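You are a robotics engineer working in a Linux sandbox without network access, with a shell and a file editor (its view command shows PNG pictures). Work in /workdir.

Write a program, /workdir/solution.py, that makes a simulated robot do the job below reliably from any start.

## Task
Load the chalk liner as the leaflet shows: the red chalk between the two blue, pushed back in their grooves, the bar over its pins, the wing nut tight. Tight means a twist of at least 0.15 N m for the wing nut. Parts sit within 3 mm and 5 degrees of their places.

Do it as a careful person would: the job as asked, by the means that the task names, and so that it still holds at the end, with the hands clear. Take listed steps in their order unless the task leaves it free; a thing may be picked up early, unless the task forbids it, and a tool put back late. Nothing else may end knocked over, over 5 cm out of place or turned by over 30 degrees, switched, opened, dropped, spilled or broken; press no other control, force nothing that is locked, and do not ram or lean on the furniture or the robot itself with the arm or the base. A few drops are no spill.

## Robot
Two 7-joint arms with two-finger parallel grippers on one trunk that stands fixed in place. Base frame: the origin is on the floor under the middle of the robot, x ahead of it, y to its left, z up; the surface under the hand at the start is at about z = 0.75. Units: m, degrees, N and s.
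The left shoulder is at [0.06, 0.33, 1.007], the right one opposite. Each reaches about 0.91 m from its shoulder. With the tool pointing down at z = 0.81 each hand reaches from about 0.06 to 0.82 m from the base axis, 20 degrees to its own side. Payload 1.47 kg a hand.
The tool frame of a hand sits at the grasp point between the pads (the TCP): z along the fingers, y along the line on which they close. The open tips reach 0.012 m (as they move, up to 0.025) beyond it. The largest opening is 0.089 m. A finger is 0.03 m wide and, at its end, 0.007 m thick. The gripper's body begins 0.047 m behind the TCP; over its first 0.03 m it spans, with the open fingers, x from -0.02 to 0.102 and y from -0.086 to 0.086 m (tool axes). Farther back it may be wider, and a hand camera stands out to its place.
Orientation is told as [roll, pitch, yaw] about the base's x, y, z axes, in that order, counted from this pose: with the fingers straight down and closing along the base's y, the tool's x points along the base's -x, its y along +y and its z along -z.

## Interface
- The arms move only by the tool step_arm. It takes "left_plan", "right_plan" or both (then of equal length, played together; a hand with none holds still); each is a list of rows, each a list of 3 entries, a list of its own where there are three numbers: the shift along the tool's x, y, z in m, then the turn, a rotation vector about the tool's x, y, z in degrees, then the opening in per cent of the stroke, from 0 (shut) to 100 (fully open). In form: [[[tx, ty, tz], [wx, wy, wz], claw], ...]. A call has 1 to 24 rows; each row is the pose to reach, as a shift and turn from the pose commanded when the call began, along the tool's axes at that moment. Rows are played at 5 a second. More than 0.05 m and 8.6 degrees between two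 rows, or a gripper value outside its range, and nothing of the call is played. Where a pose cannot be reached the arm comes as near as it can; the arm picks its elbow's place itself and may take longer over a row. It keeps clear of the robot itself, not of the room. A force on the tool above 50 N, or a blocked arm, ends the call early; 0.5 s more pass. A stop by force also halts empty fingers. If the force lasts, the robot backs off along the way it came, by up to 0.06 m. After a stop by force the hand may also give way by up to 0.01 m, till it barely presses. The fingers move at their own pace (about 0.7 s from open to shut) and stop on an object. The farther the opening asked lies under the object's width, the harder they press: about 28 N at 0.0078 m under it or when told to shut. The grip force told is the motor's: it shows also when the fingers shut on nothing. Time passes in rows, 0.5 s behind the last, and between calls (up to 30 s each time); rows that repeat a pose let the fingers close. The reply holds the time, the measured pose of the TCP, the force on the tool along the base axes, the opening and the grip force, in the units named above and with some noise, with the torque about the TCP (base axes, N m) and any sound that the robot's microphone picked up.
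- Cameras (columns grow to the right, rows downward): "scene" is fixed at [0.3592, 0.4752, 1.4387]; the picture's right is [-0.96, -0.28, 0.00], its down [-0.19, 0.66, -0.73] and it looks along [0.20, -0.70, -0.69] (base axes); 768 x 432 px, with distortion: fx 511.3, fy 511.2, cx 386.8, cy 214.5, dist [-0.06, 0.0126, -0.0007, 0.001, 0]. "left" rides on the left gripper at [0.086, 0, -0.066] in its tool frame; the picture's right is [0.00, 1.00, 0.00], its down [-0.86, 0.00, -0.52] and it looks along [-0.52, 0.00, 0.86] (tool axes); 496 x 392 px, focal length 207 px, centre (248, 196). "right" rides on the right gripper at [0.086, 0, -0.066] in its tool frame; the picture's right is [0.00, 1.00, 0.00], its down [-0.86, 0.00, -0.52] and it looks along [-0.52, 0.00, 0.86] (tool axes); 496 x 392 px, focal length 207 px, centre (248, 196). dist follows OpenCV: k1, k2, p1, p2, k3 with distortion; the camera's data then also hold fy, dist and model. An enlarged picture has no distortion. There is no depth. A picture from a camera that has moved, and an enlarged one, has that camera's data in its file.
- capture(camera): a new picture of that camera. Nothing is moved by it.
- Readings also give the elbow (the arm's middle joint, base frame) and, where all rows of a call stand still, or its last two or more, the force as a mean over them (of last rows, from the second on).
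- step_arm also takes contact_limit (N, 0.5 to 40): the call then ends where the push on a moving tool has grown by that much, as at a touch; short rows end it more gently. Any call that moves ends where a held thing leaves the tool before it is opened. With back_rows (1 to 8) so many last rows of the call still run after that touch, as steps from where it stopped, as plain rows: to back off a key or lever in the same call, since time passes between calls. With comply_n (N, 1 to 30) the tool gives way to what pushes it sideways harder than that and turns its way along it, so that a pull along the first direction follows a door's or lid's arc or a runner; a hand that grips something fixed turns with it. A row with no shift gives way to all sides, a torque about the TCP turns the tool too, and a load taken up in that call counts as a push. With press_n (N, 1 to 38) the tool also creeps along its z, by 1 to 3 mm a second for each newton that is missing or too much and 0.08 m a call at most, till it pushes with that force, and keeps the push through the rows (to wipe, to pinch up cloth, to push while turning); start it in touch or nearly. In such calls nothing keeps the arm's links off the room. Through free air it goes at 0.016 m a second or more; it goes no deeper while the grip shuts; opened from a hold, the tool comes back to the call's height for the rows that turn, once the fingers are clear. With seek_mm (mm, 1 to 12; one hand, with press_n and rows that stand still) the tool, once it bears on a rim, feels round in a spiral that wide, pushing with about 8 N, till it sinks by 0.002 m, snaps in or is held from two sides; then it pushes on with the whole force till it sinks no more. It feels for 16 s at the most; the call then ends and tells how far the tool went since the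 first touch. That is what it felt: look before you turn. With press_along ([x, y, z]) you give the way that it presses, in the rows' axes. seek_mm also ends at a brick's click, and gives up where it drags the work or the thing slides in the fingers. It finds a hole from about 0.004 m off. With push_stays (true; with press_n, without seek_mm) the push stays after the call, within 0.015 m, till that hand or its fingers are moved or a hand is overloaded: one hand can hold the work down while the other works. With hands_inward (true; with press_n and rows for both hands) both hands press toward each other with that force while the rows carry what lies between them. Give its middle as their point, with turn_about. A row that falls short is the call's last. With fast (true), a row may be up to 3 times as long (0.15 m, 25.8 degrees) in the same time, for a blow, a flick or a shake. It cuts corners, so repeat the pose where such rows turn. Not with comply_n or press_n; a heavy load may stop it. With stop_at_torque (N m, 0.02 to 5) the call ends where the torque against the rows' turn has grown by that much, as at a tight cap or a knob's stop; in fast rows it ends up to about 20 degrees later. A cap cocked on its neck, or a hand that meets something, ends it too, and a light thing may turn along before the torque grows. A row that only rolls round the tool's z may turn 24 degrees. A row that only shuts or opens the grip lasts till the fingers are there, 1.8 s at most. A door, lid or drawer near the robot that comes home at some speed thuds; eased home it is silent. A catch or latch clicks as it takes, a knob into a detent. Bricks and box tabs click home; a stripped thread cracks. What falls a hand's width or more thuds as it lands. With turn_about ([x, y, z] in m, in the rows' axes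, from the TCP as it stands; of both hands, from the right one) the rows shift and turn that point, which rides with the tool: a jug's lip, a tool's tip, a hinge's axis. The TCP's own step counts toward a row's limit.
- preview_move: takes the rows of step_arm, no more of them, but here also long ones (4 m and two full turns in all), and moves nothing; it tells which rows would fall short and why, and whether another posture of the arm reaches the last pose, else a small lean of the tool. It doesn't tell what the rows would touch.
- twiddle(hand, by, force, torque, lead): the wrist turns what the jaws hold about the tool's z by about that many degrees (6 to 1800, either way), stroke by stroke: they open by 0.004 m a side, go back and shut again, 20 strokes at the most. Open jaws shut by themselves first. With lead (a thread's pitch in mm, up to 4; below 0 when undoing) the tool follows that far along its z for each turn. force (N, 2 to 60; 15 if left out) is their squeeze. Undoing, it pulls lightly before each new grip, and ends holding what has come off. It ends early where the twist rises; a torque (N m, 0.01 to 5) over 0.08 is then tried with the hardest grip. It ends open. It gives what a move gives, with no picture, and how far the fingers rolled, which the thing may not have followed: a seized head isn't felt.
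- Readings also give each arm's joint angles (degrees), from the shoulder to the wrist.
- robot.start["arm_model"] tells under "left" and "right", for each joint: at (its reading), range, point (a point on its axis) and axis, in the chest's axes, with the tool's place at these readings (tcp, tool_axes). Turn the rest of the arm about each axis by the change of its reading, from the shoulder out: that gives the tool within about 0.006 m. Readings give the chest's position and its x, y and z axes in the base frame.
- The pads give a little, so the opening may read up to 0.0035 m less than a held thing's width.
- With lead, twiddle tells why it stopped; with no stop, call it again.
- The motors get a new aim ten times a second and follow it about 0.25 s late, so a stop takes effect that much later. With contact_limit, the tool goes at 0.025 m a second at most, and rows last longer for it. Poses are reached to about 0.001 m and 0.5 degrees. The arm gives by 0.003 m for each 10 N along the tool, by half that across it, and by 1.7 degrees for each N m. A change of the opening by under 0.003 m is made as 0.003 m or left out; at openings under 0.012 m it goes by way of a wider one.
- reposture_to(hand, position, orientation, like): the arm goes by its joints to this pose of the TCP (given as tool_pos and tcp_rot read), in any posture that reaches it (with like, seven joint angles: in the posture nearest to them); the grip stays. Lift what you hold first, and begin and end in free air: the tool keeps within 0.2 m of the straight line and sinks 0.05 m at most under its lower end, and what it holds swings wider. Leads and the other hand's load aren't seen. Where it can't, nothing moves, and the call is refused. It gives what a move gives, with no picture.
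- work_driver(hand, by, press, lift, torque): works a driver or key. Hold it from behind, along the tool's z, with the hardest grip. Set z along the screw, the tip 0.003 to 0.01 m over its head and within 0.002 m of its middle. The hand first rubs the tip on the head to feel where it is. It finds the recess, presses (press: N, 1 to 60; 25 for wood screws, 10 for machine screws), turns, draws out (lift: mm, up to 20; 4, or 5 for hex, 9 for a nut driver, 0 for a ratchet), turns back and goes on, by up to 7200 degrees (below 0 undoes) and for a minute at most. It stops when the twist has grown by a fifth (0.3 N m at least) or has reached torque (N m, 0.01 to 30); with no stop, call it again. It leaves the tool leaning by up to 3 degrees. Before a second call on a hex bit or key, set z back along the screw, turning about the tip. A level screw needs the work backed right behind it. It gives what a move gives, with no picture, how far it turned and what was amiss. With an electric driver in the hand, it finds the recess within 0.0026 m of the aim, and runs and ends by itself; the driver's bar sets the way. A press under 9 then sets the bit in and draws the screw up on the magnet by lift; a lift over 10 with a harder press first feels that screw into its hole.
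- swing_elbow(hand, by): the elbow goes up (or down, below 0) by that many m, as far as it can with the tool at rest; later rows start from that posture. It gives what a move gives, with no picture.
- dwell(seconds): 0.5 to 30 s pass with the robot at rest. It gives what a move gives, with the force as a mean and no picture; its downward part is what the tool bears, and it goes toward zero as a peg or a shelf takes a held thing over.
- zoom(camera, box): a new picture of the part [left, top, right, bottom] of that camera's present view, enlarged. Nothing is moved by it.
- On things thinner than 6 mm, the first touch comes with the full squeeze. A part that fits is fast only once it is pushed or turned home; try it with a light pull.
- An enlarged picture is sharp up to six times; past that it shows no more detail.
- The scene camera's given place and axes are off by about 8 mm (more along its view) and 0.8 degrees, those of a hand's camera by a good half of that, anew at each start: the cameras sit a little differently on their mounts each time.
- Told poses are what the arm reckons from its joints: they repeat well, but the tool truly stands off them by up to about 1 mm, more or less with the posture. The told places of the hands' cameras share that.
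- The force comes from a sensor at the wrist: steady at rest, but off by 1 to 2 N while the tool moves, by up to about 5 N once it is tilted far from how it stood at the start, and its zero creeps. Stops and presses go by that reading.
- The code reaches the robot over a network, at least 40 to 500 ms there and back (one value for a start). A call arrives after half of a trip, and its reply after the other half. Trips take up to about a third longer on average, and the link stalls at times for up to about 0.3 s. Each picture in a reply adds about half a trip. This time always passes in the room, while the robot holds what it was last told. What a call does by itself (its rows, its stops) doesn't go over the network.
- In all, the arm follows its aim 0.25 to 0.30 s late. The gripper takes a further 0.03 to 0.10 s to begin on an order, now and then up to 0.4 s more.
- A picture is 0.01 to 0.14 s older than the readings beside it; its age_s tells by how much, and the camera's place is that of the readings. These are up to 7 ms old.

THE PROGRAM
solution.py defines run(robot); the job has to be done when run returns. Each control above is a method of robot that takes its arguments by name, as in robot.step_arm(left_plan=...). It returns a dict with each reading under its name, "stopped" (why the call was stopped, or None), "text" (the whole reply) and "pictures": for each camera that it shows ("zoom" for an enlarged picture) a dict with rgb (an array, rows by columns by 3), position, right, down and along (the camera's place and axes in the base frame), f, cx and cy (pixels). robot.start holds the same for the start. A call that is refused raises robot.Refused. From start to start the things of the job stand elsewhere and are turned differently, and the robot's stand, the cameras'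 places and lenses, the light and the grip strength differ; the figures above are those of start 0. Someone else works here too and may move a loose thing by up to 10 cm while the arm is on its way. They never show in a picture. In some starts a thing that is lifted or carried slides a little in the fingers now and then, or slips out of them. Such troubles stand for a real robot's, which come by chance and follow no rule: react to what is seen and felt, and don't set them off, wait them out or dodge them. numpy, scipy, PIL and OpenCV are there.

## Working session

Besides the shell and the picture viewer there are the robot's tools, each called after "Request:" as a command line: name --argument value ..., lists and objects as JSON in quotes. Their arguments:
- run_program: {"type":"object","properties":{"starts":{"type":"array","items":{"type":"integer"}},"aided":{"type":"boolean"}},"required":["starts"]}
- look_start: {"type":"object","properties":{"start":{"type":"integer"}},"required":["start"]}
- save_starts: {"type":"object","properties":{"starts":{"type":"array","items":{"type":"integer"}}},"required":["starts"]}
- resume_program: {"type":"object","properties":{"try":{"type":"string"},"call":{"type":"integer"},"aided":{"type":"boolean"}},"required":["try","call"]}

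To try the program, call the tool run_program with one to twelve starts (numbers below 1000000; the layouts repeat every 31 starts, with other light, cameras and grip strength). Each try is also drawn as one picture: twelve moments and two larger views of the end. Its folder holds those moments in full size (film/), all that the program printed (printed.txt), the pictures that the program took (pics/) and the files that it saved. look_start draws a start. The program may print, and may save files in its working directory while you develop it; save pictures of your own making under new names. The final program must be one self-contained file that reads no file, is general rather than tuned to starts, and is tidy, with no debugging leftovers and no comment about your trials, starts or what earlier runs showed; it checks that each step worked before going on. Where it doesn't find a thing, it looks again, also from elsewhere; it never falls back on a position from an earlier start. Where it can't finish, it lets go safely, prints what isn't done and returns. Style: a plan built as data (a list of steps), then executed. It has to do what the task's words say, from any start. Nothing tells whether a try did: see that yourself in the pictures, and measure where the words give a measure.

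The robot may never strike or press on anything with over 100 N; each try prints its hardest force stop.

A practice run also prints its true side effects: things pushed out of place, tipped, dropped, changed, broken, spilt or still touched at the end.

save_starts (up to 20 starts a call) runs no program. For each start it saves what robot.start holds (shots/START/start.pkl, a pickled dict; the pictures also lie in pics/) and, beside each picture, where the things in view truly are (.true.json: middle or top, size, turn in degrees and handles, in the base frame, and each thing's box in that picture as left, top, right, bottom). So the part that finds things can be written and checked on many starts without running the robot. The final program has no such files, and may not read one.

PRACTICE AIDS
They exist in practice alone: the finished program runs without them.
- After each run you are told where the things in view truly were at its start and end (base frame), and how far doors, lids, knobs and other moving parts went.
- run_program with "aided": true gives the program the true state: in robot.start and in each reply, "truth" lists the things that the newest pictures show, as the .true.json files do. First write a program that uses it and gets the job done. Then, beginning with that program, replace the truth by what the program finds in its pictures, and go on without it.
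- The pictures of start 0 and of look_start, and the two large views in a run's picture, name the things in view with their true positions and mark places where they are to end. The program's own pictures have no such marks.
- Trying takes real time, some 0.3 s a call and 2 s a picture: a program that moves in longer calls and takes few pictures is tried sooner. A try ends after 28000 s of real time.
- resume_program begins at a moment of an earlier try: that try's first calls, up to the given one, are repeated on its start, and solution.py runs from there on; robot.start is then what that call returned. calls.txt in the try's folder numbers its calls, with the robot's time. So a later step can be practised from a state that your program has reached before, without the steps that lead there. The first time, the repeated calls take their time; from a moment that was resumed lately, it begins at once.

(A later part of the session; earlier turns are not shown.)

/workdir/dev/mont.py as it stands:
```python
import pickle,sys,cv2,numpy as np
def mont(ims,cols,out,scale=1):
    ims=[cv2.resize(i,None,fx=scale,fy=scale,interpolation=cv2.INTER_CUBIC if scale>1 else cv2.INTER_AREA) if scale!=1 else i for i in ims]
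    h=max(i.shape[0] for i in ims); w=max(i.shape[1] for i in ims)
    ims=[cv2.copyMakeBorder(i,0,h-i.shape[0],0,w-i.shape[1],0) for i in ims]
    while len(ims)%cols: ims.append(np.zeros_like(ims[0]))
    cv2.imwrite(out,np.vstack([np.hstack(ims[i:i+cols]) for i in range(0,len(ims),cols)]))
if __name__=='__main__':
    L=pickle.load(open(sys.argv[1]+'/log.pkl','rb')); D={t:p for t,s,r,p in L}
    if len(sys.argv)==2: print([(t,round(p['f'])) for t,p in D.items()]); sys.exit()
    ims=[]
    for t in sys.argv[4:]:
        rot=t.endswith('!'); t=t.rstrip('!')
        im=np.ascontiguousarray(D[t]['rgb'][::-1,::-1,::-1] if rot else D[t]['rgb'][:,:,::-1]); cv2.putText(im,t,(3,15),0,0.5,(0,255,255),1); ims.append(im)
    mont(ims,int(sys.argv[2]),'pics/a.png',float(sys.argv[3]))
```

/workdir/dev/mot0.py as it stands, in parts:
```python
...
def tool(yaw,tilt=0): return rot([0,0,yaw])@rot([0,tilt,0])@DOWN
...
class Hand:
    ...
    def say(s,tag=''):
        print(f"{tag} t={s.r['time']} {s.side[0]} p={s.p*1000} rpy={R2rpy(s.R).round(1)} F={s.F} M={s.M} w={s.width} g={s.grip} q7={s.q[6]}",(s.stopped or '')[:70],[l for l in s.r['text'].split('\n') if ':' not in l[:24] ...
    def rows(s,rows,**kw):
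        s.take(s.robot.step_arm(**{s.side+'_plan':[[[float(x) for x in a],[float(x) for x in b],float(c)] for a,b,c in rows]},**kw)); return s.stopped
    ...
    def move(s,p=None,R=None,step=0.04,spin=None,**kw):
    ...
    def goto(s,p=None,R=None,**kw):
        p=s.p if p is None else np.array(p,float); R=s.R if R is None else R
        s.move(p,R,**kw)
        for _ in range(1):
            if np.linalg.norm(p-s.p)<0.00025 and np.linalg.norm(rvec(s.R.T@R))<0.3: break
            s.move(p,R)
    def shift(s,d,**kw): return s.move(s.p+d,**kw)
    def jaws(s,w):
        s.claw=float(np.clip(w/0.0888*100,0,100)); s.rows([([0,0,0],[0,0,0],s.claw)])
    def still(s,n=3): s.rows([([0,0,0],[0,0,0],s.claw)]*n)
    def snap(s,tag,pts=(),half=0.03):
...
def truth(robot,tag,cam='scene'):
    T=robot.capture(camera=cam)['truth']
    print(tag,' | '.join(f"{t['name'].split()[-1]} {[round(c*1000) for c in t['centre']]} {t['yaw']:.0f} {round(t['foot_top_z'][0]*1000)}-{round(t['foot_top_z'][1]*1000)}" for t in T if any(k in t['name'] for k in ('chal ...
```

Request:
run_program --starts '[0]' --aided true

```text
start 0: the program ran to its end; ended at 114 s after 72 calls; force stops 0; side effects: liner head is still touched; picture: runs/009_start0/film.png
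truly, at the start (base frame, m): blue chalk middle [0.576, -0.285, 0.775], turned -90.0 degrees; red chalk middle [0.531, -0.285, 0.775], turned -90.0 degrees; blue chalk middle [0.621, -0.285, 0.775], turned -90.0 degrees; clamp bar middle [0.57, 0.12, 0.774], turned 180.0 degrees; wing nut middle [0.665, 0.12, 0.771], turned -90.0 degrees; liner holder middle [0.575, -0.058, 0.781], turned 180.0 degrees; liner parts board middle [0.595, -0.08, 0.764], turned -90.0 degrees
truly, at the end (base frame, m): blue chalk middle [0.54, -0.137, 0.778], turned -90.0 degrees; red chalk middle [0.575, -0.137, 0.778], turned -90.0 degrees; blue chalk middle [0.61, -0.137, 0.778], turned -90.0 degrees; clamp bar middle [0.575, -0.098, 0.788], turned -180.0 degrees; wing nut middle [0.61, 0.068, 0.771], turned -92.0 degrees; liner holder middle [0.575, -0.057, 0.781], turned -180.0 degrees; liner parts board middle [0.595, -0.08, 0.764], turned -90.0 degrees; liner leaflet middle [0.821, -0.067, 0.883], turned -90.0 degrees; stationery drawer middle [0.364, 0.0, 0.637], slid to 0.0 (shut 0.0, open 0.27); index card middle [0.66, 0.32, 0.751], turned -87.0 degrees; white-clipped folder middle [0.745, -0.545, 0.763], turned -98.0 degrees; manila folder cover middle [0.726, -0.57, 0.759], turned to -0.0 degrees (shut 0.0, open 182.0); white-clipped folder cover middle [0.739, -0.558, 0.766], turned to -0.0 degrees (shut 0.0, open 182.0); navy folder middle [0.732, -0.585, 0.752], turned -97.0 degrees
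truly, parts that move: white-clipped folder cover turns from 0 (shut) to 182 (open) degrees: -0 at the start, -0 to -0 on the way, -0 at the end; manila folder cover turns from 0 (shut) to 182 (open) degrees: -0 at the start, -0 to -0 on the way, -0 at the end; navy folder cover turns from 0 (shut) to 182 (open) degrees: -0 at the start, -0 to -0 on the way, -0 at the end; stationery drawer slides from 0 (shut) to 270 (open) mm: 0 at the start, 0 to 0 on the way, 0 at the end
 bar [570, 120, 774] -180 770-778 | nut [665, 120, 771] -90 762-779 | holder [575, -57, 781] -180 763-799
barover chalk [541, -136, 778] -89 773-784 | chalk [576, -136, 778] -90 773-784 | chalk [611, -136, 778] -90 773-784 | bar [575, -97, 806] 180 802-810 | nut [665, 120, 771] -90 762-779 | holder [575, -57, 781] -180 763-799
bar down t=65.1 l p=[574.8 -97.7 810.1] rpy=[-0.1 -0.1 -0.3] F=[0.1 0.  0.2] M=[0.01 0.   0.  ] w=0.0449 g=16.7 q7=-141.3 stopped in row 12 (left hand): the force on the tool changed by as muc 
bardone chalk [541, -137, 778] -90 773-784 | chalk [576, -137, 778] -90 773-784 | chalk [610, -137, 778] -90 773-784 | bar [575, -98, 787] 180 783-792 | nut [665, 120, 771] -90 762-779 | holder [575, -57, 781] 180 763-799
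waited chalk [541, -137, 778] -90 773-784 | chalk [576, -137, 778] -90 773-784 | chalk [610, -137, 778] -90 773-784 | bar [575, -98, 787] 180 783-792 | nut [665, 120, 771] -90 762-779 | holder [575, -57, 781] 180 763-799
nutover chalk [541, -137, 778] -90 773-784 | chalk [576, -137, 778] -90 773-784 | chalk [610, -137, 778] -90 773-784 | bar [575, -98, 787] 180 783-792 | nut [610, 68, 771] -92 762-779 | holder [575, -57, 781] 180 763-799
nut down t=105.3 l p=[575.7 -87.9 824. ] rpy=[ -0.2   0.3 -90.1] F=[-0.3  0.3  0.2] M=[-0.03 -0.02  0.  ] w=0.0 g=22.7 q7=110.1 stopped in row 9 (left hand): the force on the tool changed by as much 
nutdown chalk [541, -137, 778] -90 773-784 | chalk [576, -137, 778] -90 773-784 | chalk [610, -137, 778] -90 773-784 | bar [575, -98, 787] 180 783-792 | nut [610, 68, 771] -92 762-779 | holder [575, -57, 781] 180 763-799
turn t=107.9 l p=[575.2 -88.3 824. ] rpy=[-0.4  0.2 89.5] F=[ 0.  -0.7  2.8] M=[ 0.01 -0.04 -0.01] w=0.0 g=22.0 q7=-56.1  
  stroke 0 chalk [541, -137, 778] -90 773-784 | chalk [576, -137, 778] -90 773-784 | chalk [611, -137, 778] -90 773-784 | bar [575, -98, 787] 180 783-792 | nut [610, 68, 771] -92 762-779 | holder [576, -57, 781] 180 763-799
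  shut t=113.1 l p=[575.4 -87.9 823.9] rpy=[  0.1   0.1 -90.1] F=[-0.4 -0.4  3. ] M=[ 0.04 -0.05  0.  ] w=0.0 g=22.2 q7=111.6  
turn t=114.2 l p=[575.7 -88.4 824. ] rpy=[   0.2    0.2 -108.4] F=[-0.6  0.1  0.9] M=[ 0.02 -0.02  0.  ] w=0.0 g=21.9 q7=95.1 stopped in row 3 (left hand): the held thing left the tool; the comman 
end chalk [540, -137, 778] -90 773-784 | chalk [575, -137, 778] -90 773-784 | chalk [610, -137, 778] -90 773-784 | bar [575, -98, 788] -180 783-792 | nut [610, 68, 771] -92 762-779 | holder [575, -57, 781] -180 763-799
```

```bash
cd /workdir; d=$(ls -d runs/* | tail -1); head -n 14 $d/printed.txt | cut -c1-220
```

```text
down t=14.8 r p=[ 574.5 -188.   796.2] rpy=[  0.    0.3 -90.1] F=[-0.1 -0.1  0. ] M=[ 0.   -0.02  0.  ] w=0.0096 g=18.4 q7=-99.7  
down t=29.1 r p=[ 540.2 -187.5  797. ] rpy=[  0.2   0.1 -90. ] F=[ 0.  -0.2  0. ] M=[0.01 0.   0.  ] w=0.0101 g=18.1 q7=-98.3  
down t=42.3 r p=[ 610.5 -187.5  796.5] rpy=[  0.   -0.2 -90.2] F=[-0.1 -0.2  0.2] M=[ 0.01 -0.02  0.01] w=0.0101 g=17.9 q7=-99.3  
chalks chalk [541, -136, 778] -89 773-784 | chalk [576, -136, 778] -90 773-784 | chalk [611, -136, 778] -90 773-784 | bar [570, 120, 774] -180 770-778 | nut [665, 120, 771] -90 762-779 | holder [575, -57, 781] -180 763-7
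barover chalk [541, -136, 778] -89 773-784 | chalk [576, -136, 778] -90 773-784 | chalk [611, -136, 778] -90 773-784 | bar [575, -97, 806] 180 802-810 | nut [665, 120, 771] -90 762-779 | holder [575, -57, 781] -180 763-7
bar down t=65.1 l p=[574.8 -97.7 810.1] rpy=[-0.1 -0.1 -0.3] F=[0.1 0.  0.2] M=[0.01 0.   0.  ] w=0.0449 g=16.7 q7=-141.3 stopped in row 12 (left hand): the force on the tool changed by as muc 
bardone chalk [541, -137, 778] -90 773-784 | chalk [576, -137, 778] -90 773-784 | chalk [610, -137, 778] -90 773-784 | bar [575, -98, 787] 180 783-792 | nut [665, 120, 771] -90 762-779 | holder [575, -57, 781] 180 763-79
waited chalk [541, -137, 778] -90 773-784 | chalk [576, -137, 778] -90 773-784 | chalk [610, -137, 778] -90 773-784 | bar [575, -98, 787] 180 783-792 | nut [665, 120, 771] -90 762-779 | holder [575, -57, 781] 180 763-799
nutover chalk [541, -137, 778] -90 773-784 | chalk [576, -137, 778] -90 773-784 | chalk [610, -137, 778] -90 773-784 | bar [575, -98, 787] 180 783-792 | nut [610, 68, 771] -92 762-779 | holder [575, -57, 781] 180 763-799
nut down t=105.3 l p=[575.7 -87.9 824. ] rpy=[ -0.2   0.3 -90.1] F=[-0.3  0.3  0.2] M=[-0.03 -0.02  0.  ] w=0.0 g=22.7 q7=110.1 stopped in row 9 (left hand): the force on the tool changed by as much 
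nutdown chalk [541, -137, 778] -90 773-784 | chalk [576, -137, 778] -90 773-784 | chalk [610, -137, 778] -90 773-784 | bar [575, -98, 787] 180 783-792 | nut [610, 68, 771] -92 762-779 | holder [575, -57, 781] 180 763-799
turn t=107.9 l p=[575.2 -88.3 824. ] rpy=[-0.4  0.2 89.5] F=[ 0.  -0.7  2.8] M=[ 0.01 -0.04 -0.01] w=0.0 g=22.0 q7=-56.1  
  stroke 0 chalk [541, -137, 778] -90 773-784 | chalk [576, -137, 778] -90 773-784 | chalk [611, -137, 778] -90 773-784 | bar [575, -98, 787] 180 783-792 | nut [610, 68, 771] -92 762-779 | holder [576, -57, 781] 180 763-
  shut t=113.1 l p=[575.4 -87.9 823.9] rpy=[  0.1   0.1 -90.1] F=[-0.4 -0.4  3. ] M=[ 0.04 -0.05  0.  ] w=0.0 g=22.2 q7=111.6  
```

```bash
cd /workdir; grep -n dwell runs/009_start0/calls.txt; cat >> dev/mot0.py <<'E'
def where(robot,name,cam='scene'):
    t=[t for t in robot.capture(camera=cam)['truth'] if t['name']==name][0]; return np.array(t['centre']),t['yaw']
E
cat dev/mot0.py > solution.py; cat >> solution.py <<'E'
def run(robot):
    L=Hand(robot,'left'); R=Hand(robot,'right')
    L.claw=25
    L.goto([0.665,0.12,0.84],tool(90)); truth(robot,'above')
    c,yaw=where(robot,'wing nut')
    L.goto([c[0],c[1],0.84],tool(yaw+180)); L.goto([c[0],c[1],0.7968],step=0.01); L.jaws(0); L.say('grip'); L.shift([0,0,0.06],step=0.01); truth(robot,'lifted')
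    L.move([0.575,-0.088,0.86],tool(180)); L.goto([0.575,-0.0875,0.84],tool(270)); truth(robot,'nutover')
    L.move([0.575,-0.0875,0.82],step=0.001,contact_limit=2); L.say('nut down'); truth(robot,'nutdown')
    assert L.width>0.001
    for k in range(18):
        L.rows([([0,0,0],[0,0,20*(i+1)],0) for i in range(9)],press_n=3,stop_at_torque=0.12); L.say('turn')
        if L.stopped: break
        p=L.p.copy(); L.jaws(0.044)
        if k%3==0: truth(robot,'  stroke %d'%k)
        L.rows([([0,0,0],[0,0,-20*(i+1)],L.claw) for i in range(9)]); L.jaws(0)
        if k%3==0: L.say('  shut')
    L.still(); L.say()
    truth(robot,'end')
E
```

```text
51:51 83.0 s dwell
```

Request:
resume_program --try "009_start0" --call 51 --aided true

```text
start 0: the program crashed; ended at 108 s after 18 calls; force stops 0; side effects: none; picture: runs/010_start0/film.png
truly, at the start (base frame, m): blue chalk middle [0.576, -0.285, 0.775], turned -90.0 degrees; red chalk middle [0.531, -0.285, 0.775], turned -90.0 degrees; blue chalk middle [0.621, -0.285, 0.775], turned -90.0 degrees; clamp bar middle [0.57, 0.12, 0.774], turned 180.0 degrees; wing nut middle [0.665, 0.12, 0.771], turned -90.0 degrees; liner holder middle [0.575, -0.058, 0.781], turned 180.0 degrees; liner parts board middle [0.595, -0.08, 0.764], turned -90.0 degrees
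truly, at the end (base frame, m): blue chalk middle [0.541, -0.137, 0.778], turned -90.0 degrees; red chalk middle [0.576, -0.137, 0.778], turned -90.0 degrees; blue chalk middle [0.61, -0.137, 0.778], turned -90.0 degrees; clamp bar middle [0.575, -0.098, 0.787], turned 180.0 degrees; wing nut middle [0.61, 0.068, 0.771], turned -92.0 degrees; liner holder middle [0.575, -0.057, 0.781], turned 180.0 degrees; liner parts board middle [0.595, -0.08, 0.764], turned -90.0 degrees; liner leaflet middle [0.821, -0.067, 0.883], turned -90.0 degrees; stationery drawer middle [0.364, 0.0, 0.637], slid to 0.0 (shut 0.0, open 0.27); index card middle [0.66, 0.32, 0.751], turned -87.0 degrees; white-clipped folder middle [0.745, -0.545, 0.763], turned -98.0 degrees; manila folder cover middle [0.726, -0.57, 0.759], turned to -0.0 degrees (shut 0.0, open 182.0); white-clipped folder cover middle [0.739, -0.558, 0.766], turned to -0.0 degrees (shut 0.0, open 182.0); navy folder middle [0.732, -0.585, 0.752], turned -97.0 degrees
truly, parts that move: white-clipped folder cover turns from 0 (shut) to 182 (open) degrees: -0 at the start, -0 to -0 on the way, -0 at the end; manila folder cover turns from 0 (shut) to 182 (open) degrees: -0 at the start, -0 to -0 on the way, -0 at the end; navy folder cover turns from 0 (shut) to 182 (open) degrees: -0 at the start, -0 to -0 on the way, -0 at the end; stationery drawer slides from 0 (shut) to 270 (open) mm: 0 at the start, 0 to 0 on the way, 0 at the end
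above chalk [541, -137, 778] -90 773-784 | chalk [576, -137, 778] -90 773-784 | chalk [610, -137, 778] -90 773-784 | bar [575, -98, 787] 180 783-792 | nut [665, 120, 771] -90 762-779 | holder [575, -57, 781] 180 763-799
grip t=92.9 l p=[665.4 119.8 796.5] rpy=[-0.1  0.1 90.2] F=[-0.3  0.1  0. ] M=[-0.01 -0.05  0.01] w=0.0 g=22.7 q7=-79.5  
lifted chalk [541, -137, 778] -90 773-784 | chalk [576, -137, 778] -90 773-784 | chalk [610, -137, 778] -90 773-784 | bar [575, -98, 787] 180 783-792 | nut [610, 68, 771] -92 762-779 | holder [575, -57, 781] 180 763-799
nutover chalk [541, -137, 778] -90 773-784 | chalk [576, -137, 778] -90 773-784 | chalk [610, -137, 778] -90 773-784 | bar [575, -98, 787] 180 783-792 | nut [610, 68, 771] -92 762-779 | holder [575, -57, 781] 180 763-799
nut down t=107.5 l p=[575.1 -87.3 823.9] rpy=[  0.   -0.1 -90.1] F=[-0.4  0.3  0.3] M=[-0.02 -0.04  0.  ] w=0.0 g=21.8 q7=109.5 stopped in row 9 (left hand): the force on the tool changed by as much 
nutdown chalk [541, -137, 778] -90 773-784 | chalk [576, -137, 778] -90 773-784 | chalk [610, -137, 778] -90 773-784 | bar [575, -98, 787] 180 783-792 | nut [610, 68, 771] -92 762-779 | holder [575, -57, 781] 180 763-799
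Traceback (most recent call last):
  File "solution.py", line 74, in run
    assert L.width>0.001
           ^^^^^^^^^^^^^
AssertionError
```

```bash
cd /workdir; d=$(ls -d runs/* | tail -1); head -n 8 $d/printed.txt | cut -c1-240
```

```text
above chalk [541, -137, 778] -90 773-784 | chalk [576, -137, 778] -90 773-784 | chalk [610, -137, 778] -90 773-784 | bar [575, -98, 787] 180 783-792 | nut [665, 120, 771] -90 762-779 | holder [575, -57, 781] 180 763-799
grip t=92.9 l p=[665.4 119.8 796.5] rpy=[-0.1  0.1 90.2] F=[-0.3  0.1  0. ] M=[-0.01 -0.05  0.01] w=0.0 g=22.7 q7=-79.5  
lifted chalk [541, -137, 778] -90 773-784 | chalk [576, -137, 778] -90 773-784 | chalk [610, -137, 778] -90 773-784 | bar [575, -98, 787] 180 783-792 | nut [610, 68, 771] -92 762-779 | holder [575, -57, 781] 180 763-799
nutover chalk [541, -137, 778] -90 773-784 | chalk [576, -137, 778] -90 773-784 | chalk [610, -137, 778] -90 773-784 | bar [575, -98, 787] 180 783-792 | nut [610, 68, 771] -92 762-779 | holder [575, -57, 781] 180 763-799
nut down t=107.5 l p=[575.1 -87.3 823.9] rpy=[  0.   -0.1 -90.1] F=[-0.4  0.3  0.3] M=[-0.02 -0.04  0.  ] w=0.0 g=21.8 q7=109.5 stopped in row 9 (left hand): the force on the tool changed by as much 
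nutdown chalk [541, -137, 778] -90 773-784 | chalk [576, -137, 778] -90 773-784 | chalk [610, -137, 778] -90 773-784 | bar [575, -98, 787] 180 783-792 | nut [610, 68, 771] -92 762-779 | holder [575, -57, 781] 180 763-799
Traceback (most recent call last):
```

```bash
cd /workdir; python3 - <<'E'
s=open('solution.py').read()
a=s.index("    c,yaw=where"); b=s.index("    L.move([0.575,-0.088,0.86]")
s=s[:a]+"""    for k in range(3):
        c,yaw=where(robot,'wing nut'); L.claw=25
        L.goto([c[0],c[1],0.84],tool(yaw+180)); L.goto([c[0],c[1],0.7968],step=0.01); L.jaws(0); L.say('grip'); L.shift([0,0,0.06],step=0.01)
        if L.width>0.001: break
"""+s[b:]
open('solution.py','w').write(s)
E
```

```text
(no output)
```

Request:
resume_program --try "009_start0" --call 51 --aided true

```text
start 0: the program ran to its end; ended at 206 s after 78 calls; force stops 0; side effects: liner nut is still touched; picture: runs/011_start0/film.png
truly, at the start (base frame, m): blue chalk middle [0.576, -0.285, 0.775], turned -90.0 degrees; red chalk middle [0.531, -0.285, 0.775], turned -90.0 degrees; blue chalk middle [0.621, -0.285, 0.775], turned -90.0 degrees; clamp bar middle [0.57, 0.12, 0.774], turned 180.0 degrees; wing nut middle [0.665, 0.12, 0.771], turned -90.0 degrees; liner holder middle [0.575, -0.058, 0.781], turned 180.0 degrees; liner parts board middle [0.595, -0.08, 0.764], turned -90.0 degrees
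truly, at the end (base frame, m): blue chalk middle [0.534, -0.133, 0.778], turned -98.0 degrees; red chalk middle [0.569, -0.137, 0.778], turned -98.0 degrees; blue chalk middle [0.603, -0.142, 0.778], turned -98.0 degrees; clamp bar middle [0.574, -0.098, 0.787], turned 172.0 degrees; wing nut middle [0.575, -0.088, 0.8], turned 65.0 degrees; liner holder middle [0.579, -0.058, 0.781], turned 172.0 degrees; liner parts board middle [0.595, -0.08, 0.764], turned -90.0 degrees; liner leaflet middle [0.821, -0.067, 0.883], turned -90.0 degrees; stationery drawer middle [0.364, 0.0, 0.637], slid to 0.0 (shut 0.0, open 0.27); index card middle [0.66, 0.32, 0.751], turned -87.0 degrees; white-clipped folder middle [0.745, -0.545, 0.763], turned -98.0 degrees; manila folder cover middle [0.726, -0.57, 0.759], turned to -0.0 degrees (shut 0.0, open 182.0); white-clipped folder cover middle [0.739, -0.558, 0.766], turned to -0.0 degrees (shut 0.0, open 182.0); navy folder middle [0.732, -0.585, 0.752], turned -97.0 degrees
truly, parts that move: stationery drawer slides from 0 (shut) to 270 (open) mm: 0 at the start, 0 to 0 on the way, 0 at the end; manila folder cover turns from 0 (shut) to 182 (open) degrees: -0 at the start, -0 to -0 on the way, -0 at the end; white-clipped folder cover turns from 0 (shut) to 182 (open) degrees: -0 at the start, -0 to -0 on the way, -0 at the end
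138, 778] -90 773-784 | bar [575, -98, 787] 180 783-792 | nut [575, -88, 804] 90 796-813 | holder [575, -57, 781] 180 763-799
  shut t=143.2 l p=[574.9 -87.8 830.3] rpy=[  0.1  -0.2 -90. ] F=[ 0.  -0.3  2.1] M=[-0.04 -0.05  0.  ] w=0.0029 g=25.4 q7=116.4  
turn t=145.6 l p=[575.  -87.4 829.8] rpy=[-0.1 -0.1 89.7] F=[0.1 0.3 2.1] M=[ 0.03 -0.04  0.01] w=0.0029 g=25.4 q7=-49.1  
turn t=153.2 l p=[575.  -87.3 829.5] rpy=[-0.2 -0.2 89.7] F=[0.7 0.1 2.3] M=[ 0.03 -0.04  0.02] w=0.0029 g=25.4 q7=-48.1  
turn t=160.7 l p=[575.2 -87.3 829. ] rpy=[ 0.2 -0.1 90.1] F=[0.  0.6 2.9] M=[ 0.05 -0.06  0.03] w=0.0029 g=25.3 q7=-47.2  
  stroke 6 chalk [539, -137, 778] -90 773-784 | chalk [574, -138, 778] -90 773-784 | chalk [610, -138, 778] -90 773-784 | bar [574, -98, 787] 180 783-792 | nut [575, -88, 803] -90 794-812 | holder [575, -57, 781] 180 763-799
  shut t=165.8 l p=[575.  -87.2 828.4] rpy=[  0.2  -0.2 -90. ] F=[-0.7  0.4  0.6] M=[-0.09 -0.07  0.  ] w=0.0029 g=24.4 q7=119.6  
turn t=168.3 l p=[574.5 -87.9 827.9] rpy=[-0.1 -0.1 89.7] F=[-2.   0.3  2.2] M=[ 0.01 -0.03  0.02] w=0.0029 g=25.4 q7=-46.1  
turn t=175.9 l p=[575.5 -86.9 828.1] rpy=[-0.2 -0.1 89.8] F=[2.  0.8 2. ] M=[-0.01 -0.02  0.03] w=0.0029 g=25.3 q7=-45.1  
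turn t=183.3 l p=[574.7 -88.  827.6] rpy=[-0.1 -0.1 90. ] F=[-0.3  0.   2.4] M=[0.01 0.03 0.01] w=0.0029 g=24.6 q7=-44.2  
  stroke 9 chalk [539, -137, 778] -91 773-784 | chalk [573, -138, 778] -91 773-784 | chalk [608, -138, 778] -91 773-784 | bar [574, -98, 787] 179 783-792 | nut [574, -88, 801] 90 793-810 | holder [575, -58, 781] 179 763-799
  shut t=188.5 l p=[575.3 -87.7 826.9] rpy=[ -0.1  -0.2 -90. ] F=[-0.2 -0.2  2.2] M=[-0.07  0.    0.  ] w=0.0029 g=25.5 q7=121.8  
turn t=191.0 l p=[574.7 -87.6 826.7] rpy=[-0.  -0.1 89.7] F=[-0.3 -0.5  2.3] M=[0.05 0.02 0.02] w=0.0029 g=25.7 q7=-44.0  
turn t=198.8 l p=[574.9 -87.4 826.6] rpy=[ 0.  -0.1 90. ] F=[0.1 0.8 1.1] M=[ 0.23 -0.04  0.04] w=0.0031 g=25.3 q7=-43.4  
turn t=205.0 l p=[575.6 -87.8 825.6] rpy=[   0.1   -0.2 -115.6] F=[-0.8 -1.1  0.4] M=[ 0.   -0.03 -0.06] w=0.0031 g=25.3 q7=99.0 stopped in row 3 (left hand): the torque grew by the amount asked; the 
 t=206.3 l p=[575.9 -87.5 825.6] rpy=[   0.1   -0.2 -115.4] F=[-0.8 -0.6 -0.1] M=[-0.04  0.02 -0.03] w=0.0029 g=25.2 q7=99.1  
end chalk [534, -133, 778] -98 773-784 | chalk [569, -137, 778] -98 773-784 | chalk [603, -142, 778] -98 773-784 | bar [574, -98, 787] 172 783-792 | nut [575, -88, 800] 65 791-809 | holder [579, -58, 781] 172 763-799
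```

```bash
cd /workdir; d=$(ls -d runs/* | tail -1); head -n 16 $d/printed.txt | cut -c1-240
```

```text
above chalk [541, -137, 778] -90 773-784 | chalk [576, -137, 778] -90 773-784 | chalk [610, -137, 778] -90 773-784 | bar [575, -98, 787] 180 783-792 | nut [665, 120, 771] -90 762-779 | holder [575, -57, 781] 180 763-799
grip t=92.9 l p=[665.4 119.8 796.5] rpy=[-0.1  0.1 90.2] F=[-0.3  0.1  0. ] M=[-0.01 -0.05  0.01] w=0.0 g=22.7 q7=-79.5  
grip t=100.8 l p=[609.9  67.  796.4] rpy=[ 0.   0.2 87.6] F=[-0.1  0.4 -0.1] M=[-0.05 -0.02  0.  ] w=0.0029 g=25.0 q7=-76.4  
nutover chalk [541, -137, 778] -90 773-784 | chalk [576, -137, 778] -90 773-784 | chalk [610, -137, 778] -90 773-784 | bar [575, -98, 787] 180 783-792 | nut [575, -88, 814] 90 805-823 | holder [575, -57, 781] 180 763-799
nut down t=112.7 l p=[575.2 -86.8 832.1] rpy=[ -0.2   0.1 -89.8] F=[-0.1 -0.4  0.2] M=[ 0.06 -0.03  0.01] w=0.0029 g=25.3 q7=110.5 stopped in row 10 (left hand): the force on the tool changed by as muc 
nutdown chalk [540, -138, 778] -90 773-784 | chalk [575, -138, 778] -90 773-784 | chalk [610, -138, 778] -89 773-784 | bar [575, -98, 788] -180 783-792 | nut [575, -88, 806] 90 798-815 | holder [575, -58, 781] -180 763-799
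turn t=115.4 l p=[574.4 -88.7 831.5] rpy=[-0.1  0.2 89.6] F=[-0.8 -0.1  3.6] M=[0.03 0.01 0.02] w=0.0029 g=25.3 q7=-55.8  
  stroke 0 chalk [539, -138, 778] -90 773-784 | chalk [574, -138, 778] -90 773-784 | chalk [609, -138, 778] -90 773-784 | bar [574, -98, 787] 180 783-792 | nut [574, -88, 806] -90 797-815 | holder [574, -57, 781] 180 763-799
  shut t=120.6 l p=[575.3 -87.7 831.1] rpy=[  0.3  -0.1 -90. ] F=[0.1 0.1 2.5] M=[-0.02 -0.04 -0.01] w=0.0029 g=25.3 q7=111.6  
turn t=123.0 l p=[575.5 -87.7 830.6] rpy=[ 0.2 -0.1 89.7] F=[-0.2  0.5  2. ] M=[ 0.06 -0.09  0.02] w=0.0029 g=25.4 q7=-54.2  
turn t=130.6 l p=[575.4 -87.7 830.7] rpy=[-0.1 -0.1 90.1] F=[ 0.6 -1.3  2.1] M=[ 0.03 -0.03  0.02] w=0.0029 g=24.9 q7=-52.1  
turn t=138.0 l p=[574.9 -87.5 830. ] rpy=[-0.2 -0.1 89.9] F=[-0.1  0.7  1.6] M=[ 0.13 -0.04  0.  ] w=0.0029 g=25.4 q7=-50.2  
  stroke 3 chalk [540, -138, 778] -90 773-784 | chalk [574, -138, 778] -90 773-784 | chalk [610, -138, 778] -90 773-784 | bar [575, -98, 787] 180 783-792 | nut [575, -88, 804] 90 796-813 | holder [575, -57, 781] 180 763-799
  shut t=143.2 l p=[574.9 -87.8 830.3] rpy=[  0.1  -0.2 -90. ] F=[ 0.  -0.3  2.1] M=[-0.04 -0.05  0.  ] w=0.0029 g=25.4 q7=116.4  
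turn t=145.6 l p=[575.  -87.4 829.8] rpy=[-0.1 -0.1 89.7] F=[0.1 0.3 2.1] M=[ 0.03 -0.04  0.01] w=0.0029 g=25.4 q7=-49.1  
turn t=153.2 l p=[575.  -87.3 829.5] rpy=[-0.2 -0.2 89.7] F=[0.7 0.1 2.3] M=[ 0.03 -0.04  0.02] w=0.0029 g=25.4 q7=-48.1  
```

```bash
cd /workdir; tail -n 5 runs/011_start0/calls.txt; cat dev/mot0.py > solution.py; cat >> solution.py <<'E'
def run(robot):
    L=Hand(robot,'left'); L.claw=0; L.say()
    L.rows([([0,0,0],[0,0,0],0)]*6,press_n=18); L.say('pressed'); L.still(); L.say()
    for k in range(14):
        L.rows([([0,0,0],[0,0,3*(i+1)],0) for i in range(2)]+[([0,0,0],[0,0,6],0)]*2); L.say('turn')
        if abs(L.M[2])>0.33: break
    print(L.r['text'][:400])
    truth(robot,'tight')
    robot.dwell(seconds=3); L.still(); L.say()
    L.jaws(0.02); L.say('open'); L.shift([0,0,0.02]); L.snap('end',[[0.575,-0.088,0.80]],0.05)
    truth(robot,'end')
E
```

```text
125 202.6 s step_arm
126 203.8 s step_arm
127 205.0 s step_arm
128 206.3 s step_arm
129 206.4 s capture
```

Request:
resume_program --try "011_start0" --call 126 --aided true

```text
start 0: the program ran to its end; ended at 236 s after 24 calls; force stops 0; side effects: none; picture: runs/012_start0/film.png
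truly, at the start (base frame, m): blue chalk middle [0.576, -0.285, 0.775], turned -90.0 degrees; red chalk middle [0.531, -0.285, 0.775], turned -90.0 degrees; blue chalk middle [0.621, -0.285, 0.775], turned -90.0 degrees; clamp bar middle [0.57, 0.12, 0.774], turned 180.0 degrees; wing nut middle [0.665, 0.12, 0.771], turned -90.0 degrees; liner holder middle [0.575, -0.058, 0.781], turned 180.0 degrees; liner parts board middle [0.595, -0.08, 0.764], turned -90.0 degrees
truly, at the end (base frame, m): blue chalk middle [0.533, -0.131, 0.778], turned -102.0 degrees; red chalk middle [0.567, -0.138, 0.778], turned -102.0 degrees; blue chalk middle [0.601, -0.146, 0.778], turned -103.0 degrees; clamp bar middle [0.575, -0.1, 0.787], turned 168.0 degrees; wing nut middle [0.578, -0.09, 0.8], turned 7.0 degrees; liner holder middle [0.584, -0.06, 0.781], turned 168.0 degrees; liner parts board middle [0.595, -0.08, 0.764], turned -90.0 degrees; liner leaflet middle [0.821, -0.067, 0.883], turned -90.0 degrees; stationery drawer middle [0.364, 0.0, 0.637], slid to 0.0 (shut 0.0, open 0.27); index card middle [0.66, 0.32, 0.751], turned -87.0 degrees; white-clipped folder middle [0.745, -0.545, 0.763], turned -98.0 degrees; manila folder cover middle [0.726, -0.57, 0.759], turned to -0.0 degrees (shut 0.0, open 182.0); white-clipped folder cover middle [0.739, -0.558, 0.766], turned to -0.0 degrees (shut 0.0, open 182.0); navy folder middle [0.732, -0.585, 0.752], turned -97.0 degrees
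truly, parts that move: stationery drawer slides from 0 (shut) to 270 (open) mm: 0 at the start, 0 to 0 on the way, 0 at the end; manila folder cover turns from 0 (shut) to 182 (open) degrees: -0 at the start, -0 to -0 on the way, -0 at the end; white-clipped folder cover turns from 0 (shut) to 182 (open) degrees: -0 at the start, -0 to -0 on the way, -0 at the end
 l p=[576.7 -88.6 825.7] rpy=[   0.6   -0.2 -114. ] F=[-5.6  3.4 16.7] M=[0.14 0.14 0.03] w=0.0031 g=25.4 q7=100.5  
turn t=214.5 l p=[577.2 -89.  825.7] rpy=[   0.3   -0.2 -119.9] F=[-5.4  3.  16.1] M=[0.16 0.08 0.11] w=0.0031 g=25.8 q7=95.0  
turn t=216.0 l p=[577.3 -89.1 825.7] rpy=[   0.6   -0.1 -125.7] F=[-4.3  2.5 16.1] M=[0.13 0.06 0.17] w=0.0031 g=25.3 q7=89.7  
turn t=217.4 l p=[577.5 -89.1 825.6] rpy=[   0.5   -0.1 -131.7] F=[-3.7  3.2 16.1] M=[0.09 0.07 0.18] w=0.0031 g=25.2 q7=84.2  
turn t=218.9 l p=[577.6 -89.3 825.6] rpy=[   0.6    0.  -137.7] F=[-4.   2.8 15.9] M=[0.1  0.07 0.2 ] w=0.0031 g=24.8 q7=78.6  
turn t=220.4 l p=[577.9 -89.4 825.5] rpy=[   0.8    0.  -143.6] F=[-2.5  0.6 15.1] M=[ 0.11 -0.03  0.23] w=0.0031 g=25.2 q7=73.2  
turn t=221.8 l p=[578.  -89.4 825.5] rpy=[   0.8    0.1 -149.6] F=[-2.2  1.1 15.1] M=[-0.01  0.15  0.24] w=0.0031 g=25.3 q7=67.7  
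turn t=223.3 l p=[578.1 -89.7 825.3] rpy=[   0.5    0.1 -155.6] F=[-2.1  0.8 14.8] M=[0.03 0.06 0.26] w=0.0031 g=25.4 q7=62.2  
turn t=224.8 l p=[578.  -89.7 825.3] rpy=[   0.9    0.3 -161.3] F=[-0.7  0.6 14.7] M=[0.06 0.02 0.28] w=0.0031 g=24.9 q7=56.9  
turn t=226.2 l p=[578.  -89.8 825.3] rpy=[   0.7    0.3 -167.4] F=[-0.6  0.2 13.6] M=[0.06 0.   0.26] w=0.0031 g=25.3 q7=51.3  
turn t=227.7 l p=[578.1 -89.7 825.3] rpy=[   0.7    0.5 -173.4] F=[ 0.3 -0.6 13. ] M=[0.08 0.13 0.29] w=0.0031 g=25.2 q7=45.8  
time: 227.7
left_tool_pos: [0.5781, -0.0897, 0.8253]
left_tcp_rot: [0.7, 0.5, -173.4]
left_contact_force: [0.3, -0.6, 13.0]
left_mean force: [-0.41, -0.43, 13.14]
left_moment: [0.08, 0.13, 0.29]
left_width: 0.0031
left_gripper_force: 25.2
left_joint angles: [38.4, 46.9, 0.8, 72.0, -0.5, 60.2, 45.8]
left_elbow: [0.255, 0.1742, 1.1689]
right_tool_pos: [0.3993, -0.3506, 0.9496]
right_tcp_rot: [0.1, 0
tight chalk [533, -131, 778] -102 773-784 | chalk [567, -138, 778] -102 773-784 | chalk [601, -146, 778] -102 773-784 | bar [576, -100, 787] 168 783-792 | nut [578, -90, 800] 7 791-809 | holder [584, -60, 781] 168 763-800
 t=232.9 l p=[578.  -89.7 825.3] rpy=[   0.7    0.6 -173.6] F=[-0.2 -0.4 12.8] M=[0.11 0.08 0.16] w=0.0031 g=25.0 q7=45.7  
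open t=234.3 l p=[577.9 -89.6 825.1] rpy=[   0.6    0.6 -173.5] F=[-0.2 -0.3 -0.3] M=[ 0.05 -0.02 -0.01] w=0.0199 g=0.0 q7=45.8  
end chalk [533, -131, 778] -102 773-784 | chalk [567, -138, 778] -102 773-784 | chalk [601, -146, 778] -103 773-784 | bar [575, -100, 787] 168 783-792 | nut [578, -90, 800] 7 791-809 | holder [584, -60, 781] 168 763-799
```

```bash
cd /workdir; cat dev/mot0.py > solution.py; cat >> solution.py <<'E'
def run(robot):
    L=Hand(robot,'left')
    t=[t for t in robot.start['truth'] if t['name']=='wing nut'][0]; print(t); c=np.array(t['centre'])
    L.move(c+[-0.02,0,0.12],tool(0,-5)); L.snap('a',[c],0.025)
    L.move(c+[-0.05,0,0.045],tool(0,-12)); L.snap('b',[c],0.025)
    L.move(c+[-0.02,0,0.10],tool(0,-5)); L.move(c+[-0.01,-0.05,0.05],tool(80,-10)); L.snap('c',[c],0.025)
E
```

```text
(no output)
```

Request:
run_program --starts '[6,9,27]' --aided true

```text
start 6: the program ran to its end; ended at 12 s after 10 calls; force stops 0; side effects: none; picture: runs/013_start6/film.png
truly, at the start (base frame, m): blue chalk middle [0.576, -0.235, 0.775], turned -90.0 degrees; red chalk middle [0.531, -0.235, 0.775], turned -90.0 degrees; blue chalk middle [0.621, -0.235, 0.775], turned -90.0 degrees; clamp bar middle [0.57, 0.17, 0.774], turned 180.0 degrees; wing nut middle [0.681, 0.172, 0.768], turned -56.0 degrees; liner holder middle [0.575, -0.008, 0.781], turned 180.0 degrees; liner parts board middle [0.595, -0.03, 0.764], turned -90.0 degrees; stationery drawer middle [0.364, 0.05, 0.637], slid to 0.0 (shut 0.0, open 0.27); index card middle [0.66, 0.37, 0.751], turned -87.0 degrees
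truly, at the end (base frame, m): blue chalk middle [0.576, -0.235, 0.775], turned -90.0 degrees; red chalk middle [0.531, -0.235, 0.775], turned -90.0 degrees; blue chalk middle [0.621, -0.235, 0.775], turned -90.0 degrees; clamp bar middle [0.57, 0.17, 0.774], turned 180.0 degrees; wing nut middle [0.681, 0.172, 0.768], turned -56.0 degrees; liner parts board middle [0.595, -0.03, 0.764], turned -90.0 degrees; liner holder middle [0.575, -0.008, 0.781], turned 180.0 degrees; liner leaflet middle [0.825, -0.049, 0.883], turned -87.0 degrees; index card middle [0.66, 0.37, 0.751], turned -87.0 degrees; rubber stamp middle [0.76, 0.38, 0.789], turned -85.0 degrees; ink pad middle [0.9, 0.38, 0.758], turned -90.0 degrees; pay envelope middle [1.018, 0.052, 0.804], turned 2.0 degrees; card box middle [1.018, 0.05, 0.792], turned -87.0 degrees; stationery drawer middle [0.364, 0.05, 0.637], slid to 0.0 (shut 0.0, open 0.27)
truly, parts that move: stationery drawer slides from 0 (shut) to 270 (open) mm: 0 at the start, 0 to 0 on the way, 0 at the end
{'name': 'wing nut', 'centre': [0.681, 0.172, 0.768], 'size': [0.035, 0.012, 0.018], 'yaw': -56.0, 'tilt': 90, 'foot_top_z': [0.762, 0.774]}

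start 9: the program ran to its end; ended at 16 s after 11 calls; force stops 0; side effects: none; picture: runs/013_start9/film.png
truly, at the start (base frame, m): blue chalk middle [0.576, -0.285, 0.775], turned -90.0 degrees; red chalk middle [0.531, -0.285, 0.775], turned -90.0 degrees; blue chalk middle [0.621, -0.285, 0.775], turned -90.0 degrees; clamp bar middle [0.57, 0.12, 0.774], turned 180.0 degrees; wing nut middle [0.683, 0.137, 0.768], turned -136.0 degrees; liner holder middle [0.575, -0.058, 0.781], turned 180.0 degrees; liner parts board middle [0.595, -0.08, 0.764], turned -90.0 degrees
truly, at the end (base frame, m): blue chalk middle [0.576, -0.285, 0.775], turned -90.0 degrees; red chalk middle [0.531, -0.285, 0.775], turned -90.0 degrees; blue chalk middle [0.621, -0.285, 0.775], turned -90.0 degrees; clamp bar middle [0.57, 0.12, 0.774], turned 180.0 degrees; wing nut middle [0.683, 0.137, 0.768], turned -136.0 degrees; liner parts board middle [0.595, -0.08, 0.764], turned -90.0 degrees; liner holder middle [0.575, -0.058, 0.781], turned 180.0 degrees; index card middle [0.66, 0.32, 0.751], turned -87.0 degrees; liner leaflet middle [0.832, -0.113, 0.883], turned -92.0 degrees; rubber stamp middle [0.76, 0.33, 0.789], turned -85.0 degrees; ink pad middle [0.9, 0.33, 0.758], turned -90.0 degrees; pay envelope middle [1.018, 0.002, 0.804], turned 2.0 degrees; card box middle [1.018, 0.0, 0.792], turned -87.0 degrees; stationery drawer middle [0.364, 0.0, 0.637], slid to 0.0 (shut 0.0, open 0.27)
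truly, parts that move: stationery drawer slides from 0 (shut) to 270 (open) mm: 0 at the start, 0 to 0 on the way, 0 at the end
{'name': 'wing nut', 'centre': [0.683, 0.137, 0.768], 'size': [0.035, 0.012, 0.018], 'yaw': -136.0, 'tilt': 90, 'foot_top_z': [0.762, 0.774]}

start 27: the program ran to its end; ended at 17 s after 11 calls; force stops 0; side effects: none; picture: runs/013_start27/film.png
truly, at the start (base frame, m): blue chalk middle [0.576, -0.235, 0.775], turned -90.0 degrees; red chalk middle [0.531, -0.235, 0.775], turned -90.0 degrees; blue chalk middle [0.621, -0.235, 0.775], turned -90.0 degrees; clamp bar middle [0.57, 0.17, 0.774], turned 180.0 degrees; wing nut middle [0.658, 0.177, 0.768], turned -70.0 degrees; liner holder middle [0.575, -0.008, 0.781], turned 180.0 degrees; liner parts board middle [0.595, -0.03, 0.764], turned -90.0 degrees
truly, at the end (base frame, m): blue chalk middle [0.576, -0.235, 0.775], turned -90.0 degrees; red chalk middle [0.531, -0.235, 0.775], turned -90.0 degrees; blue chalk middle [0.621, -0.235, 0.775], turned -90.0 degrees; clamp bar middle [0.57, 0.17, 0.774], turned 180.0 degrees; wing nut middle [0.658, 0.177, 0.768], turned -70.0 degrees; liner parts board middle [0.595, -0.03, 0.764], turned -90.0 degrees; liner holder middle [0.575, -0.008, 0.781], turned 180.0 degrees; liner leaflet middle [0.817, -0.034, 0.883], turned -90.0 degrees; index card middle [0.66, 0.37, 0.751], turned -87.0 degrees; rubber stamp middle [0.76, 0.38, 0.789], turned -85.0 degrees; stationery drawer middle [0.364, 0.05, 0.637], slid to 0.0 (shut 0.0, open 0.27); ink pad middle [0.9, 0.38, 0.758], turned -90.0 degrees; pay envelope middle [1.018, 0.052, 0.804], turned 2.0 degrees; card box middle [1.018, 0.05, 0.792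], turned -87.0 degrees; paper box middle [0.77, 0.208, 0.415], turned 0.0 degrees
truly, parts that move: stationery drawer slides from 0 (shut) to 270 (open) mm: 0 at the start, 0 to 0 on the way, 0 at the end
{'name': 'wing nut', 'centre': [0.658, 0.177, 0.768], 'size': [0.035, 0.012, 0.018], 'yaw': -70.0, 'tilt': 90, 'foot_top_z': [0.762, 0.774]}
```

```bash
cd /workdir; rm pics/a.png; python3 - <<'E'
import sys,glob,pickle,cv2,numpy as np
sys.path.insert(0,'dev')
from mont import mont
ims=[]
for d in sorted(glob.glob('runs/*'))[-3:]:
    for t,s,r,p in pickle.load(open(d+'/log.pkl','rb')):
        if '_z' in t:
            im=np.ascontiguousarray(p['rgb'][::-1,::-1,::-1]); cv2.putText(im,d[5:]+t,(3,15),0,0.6,(0,255,255),1); ims.append(im)
mont(ims,3,'pics/a.png',0.7)
E
```

```text
(no output)
```

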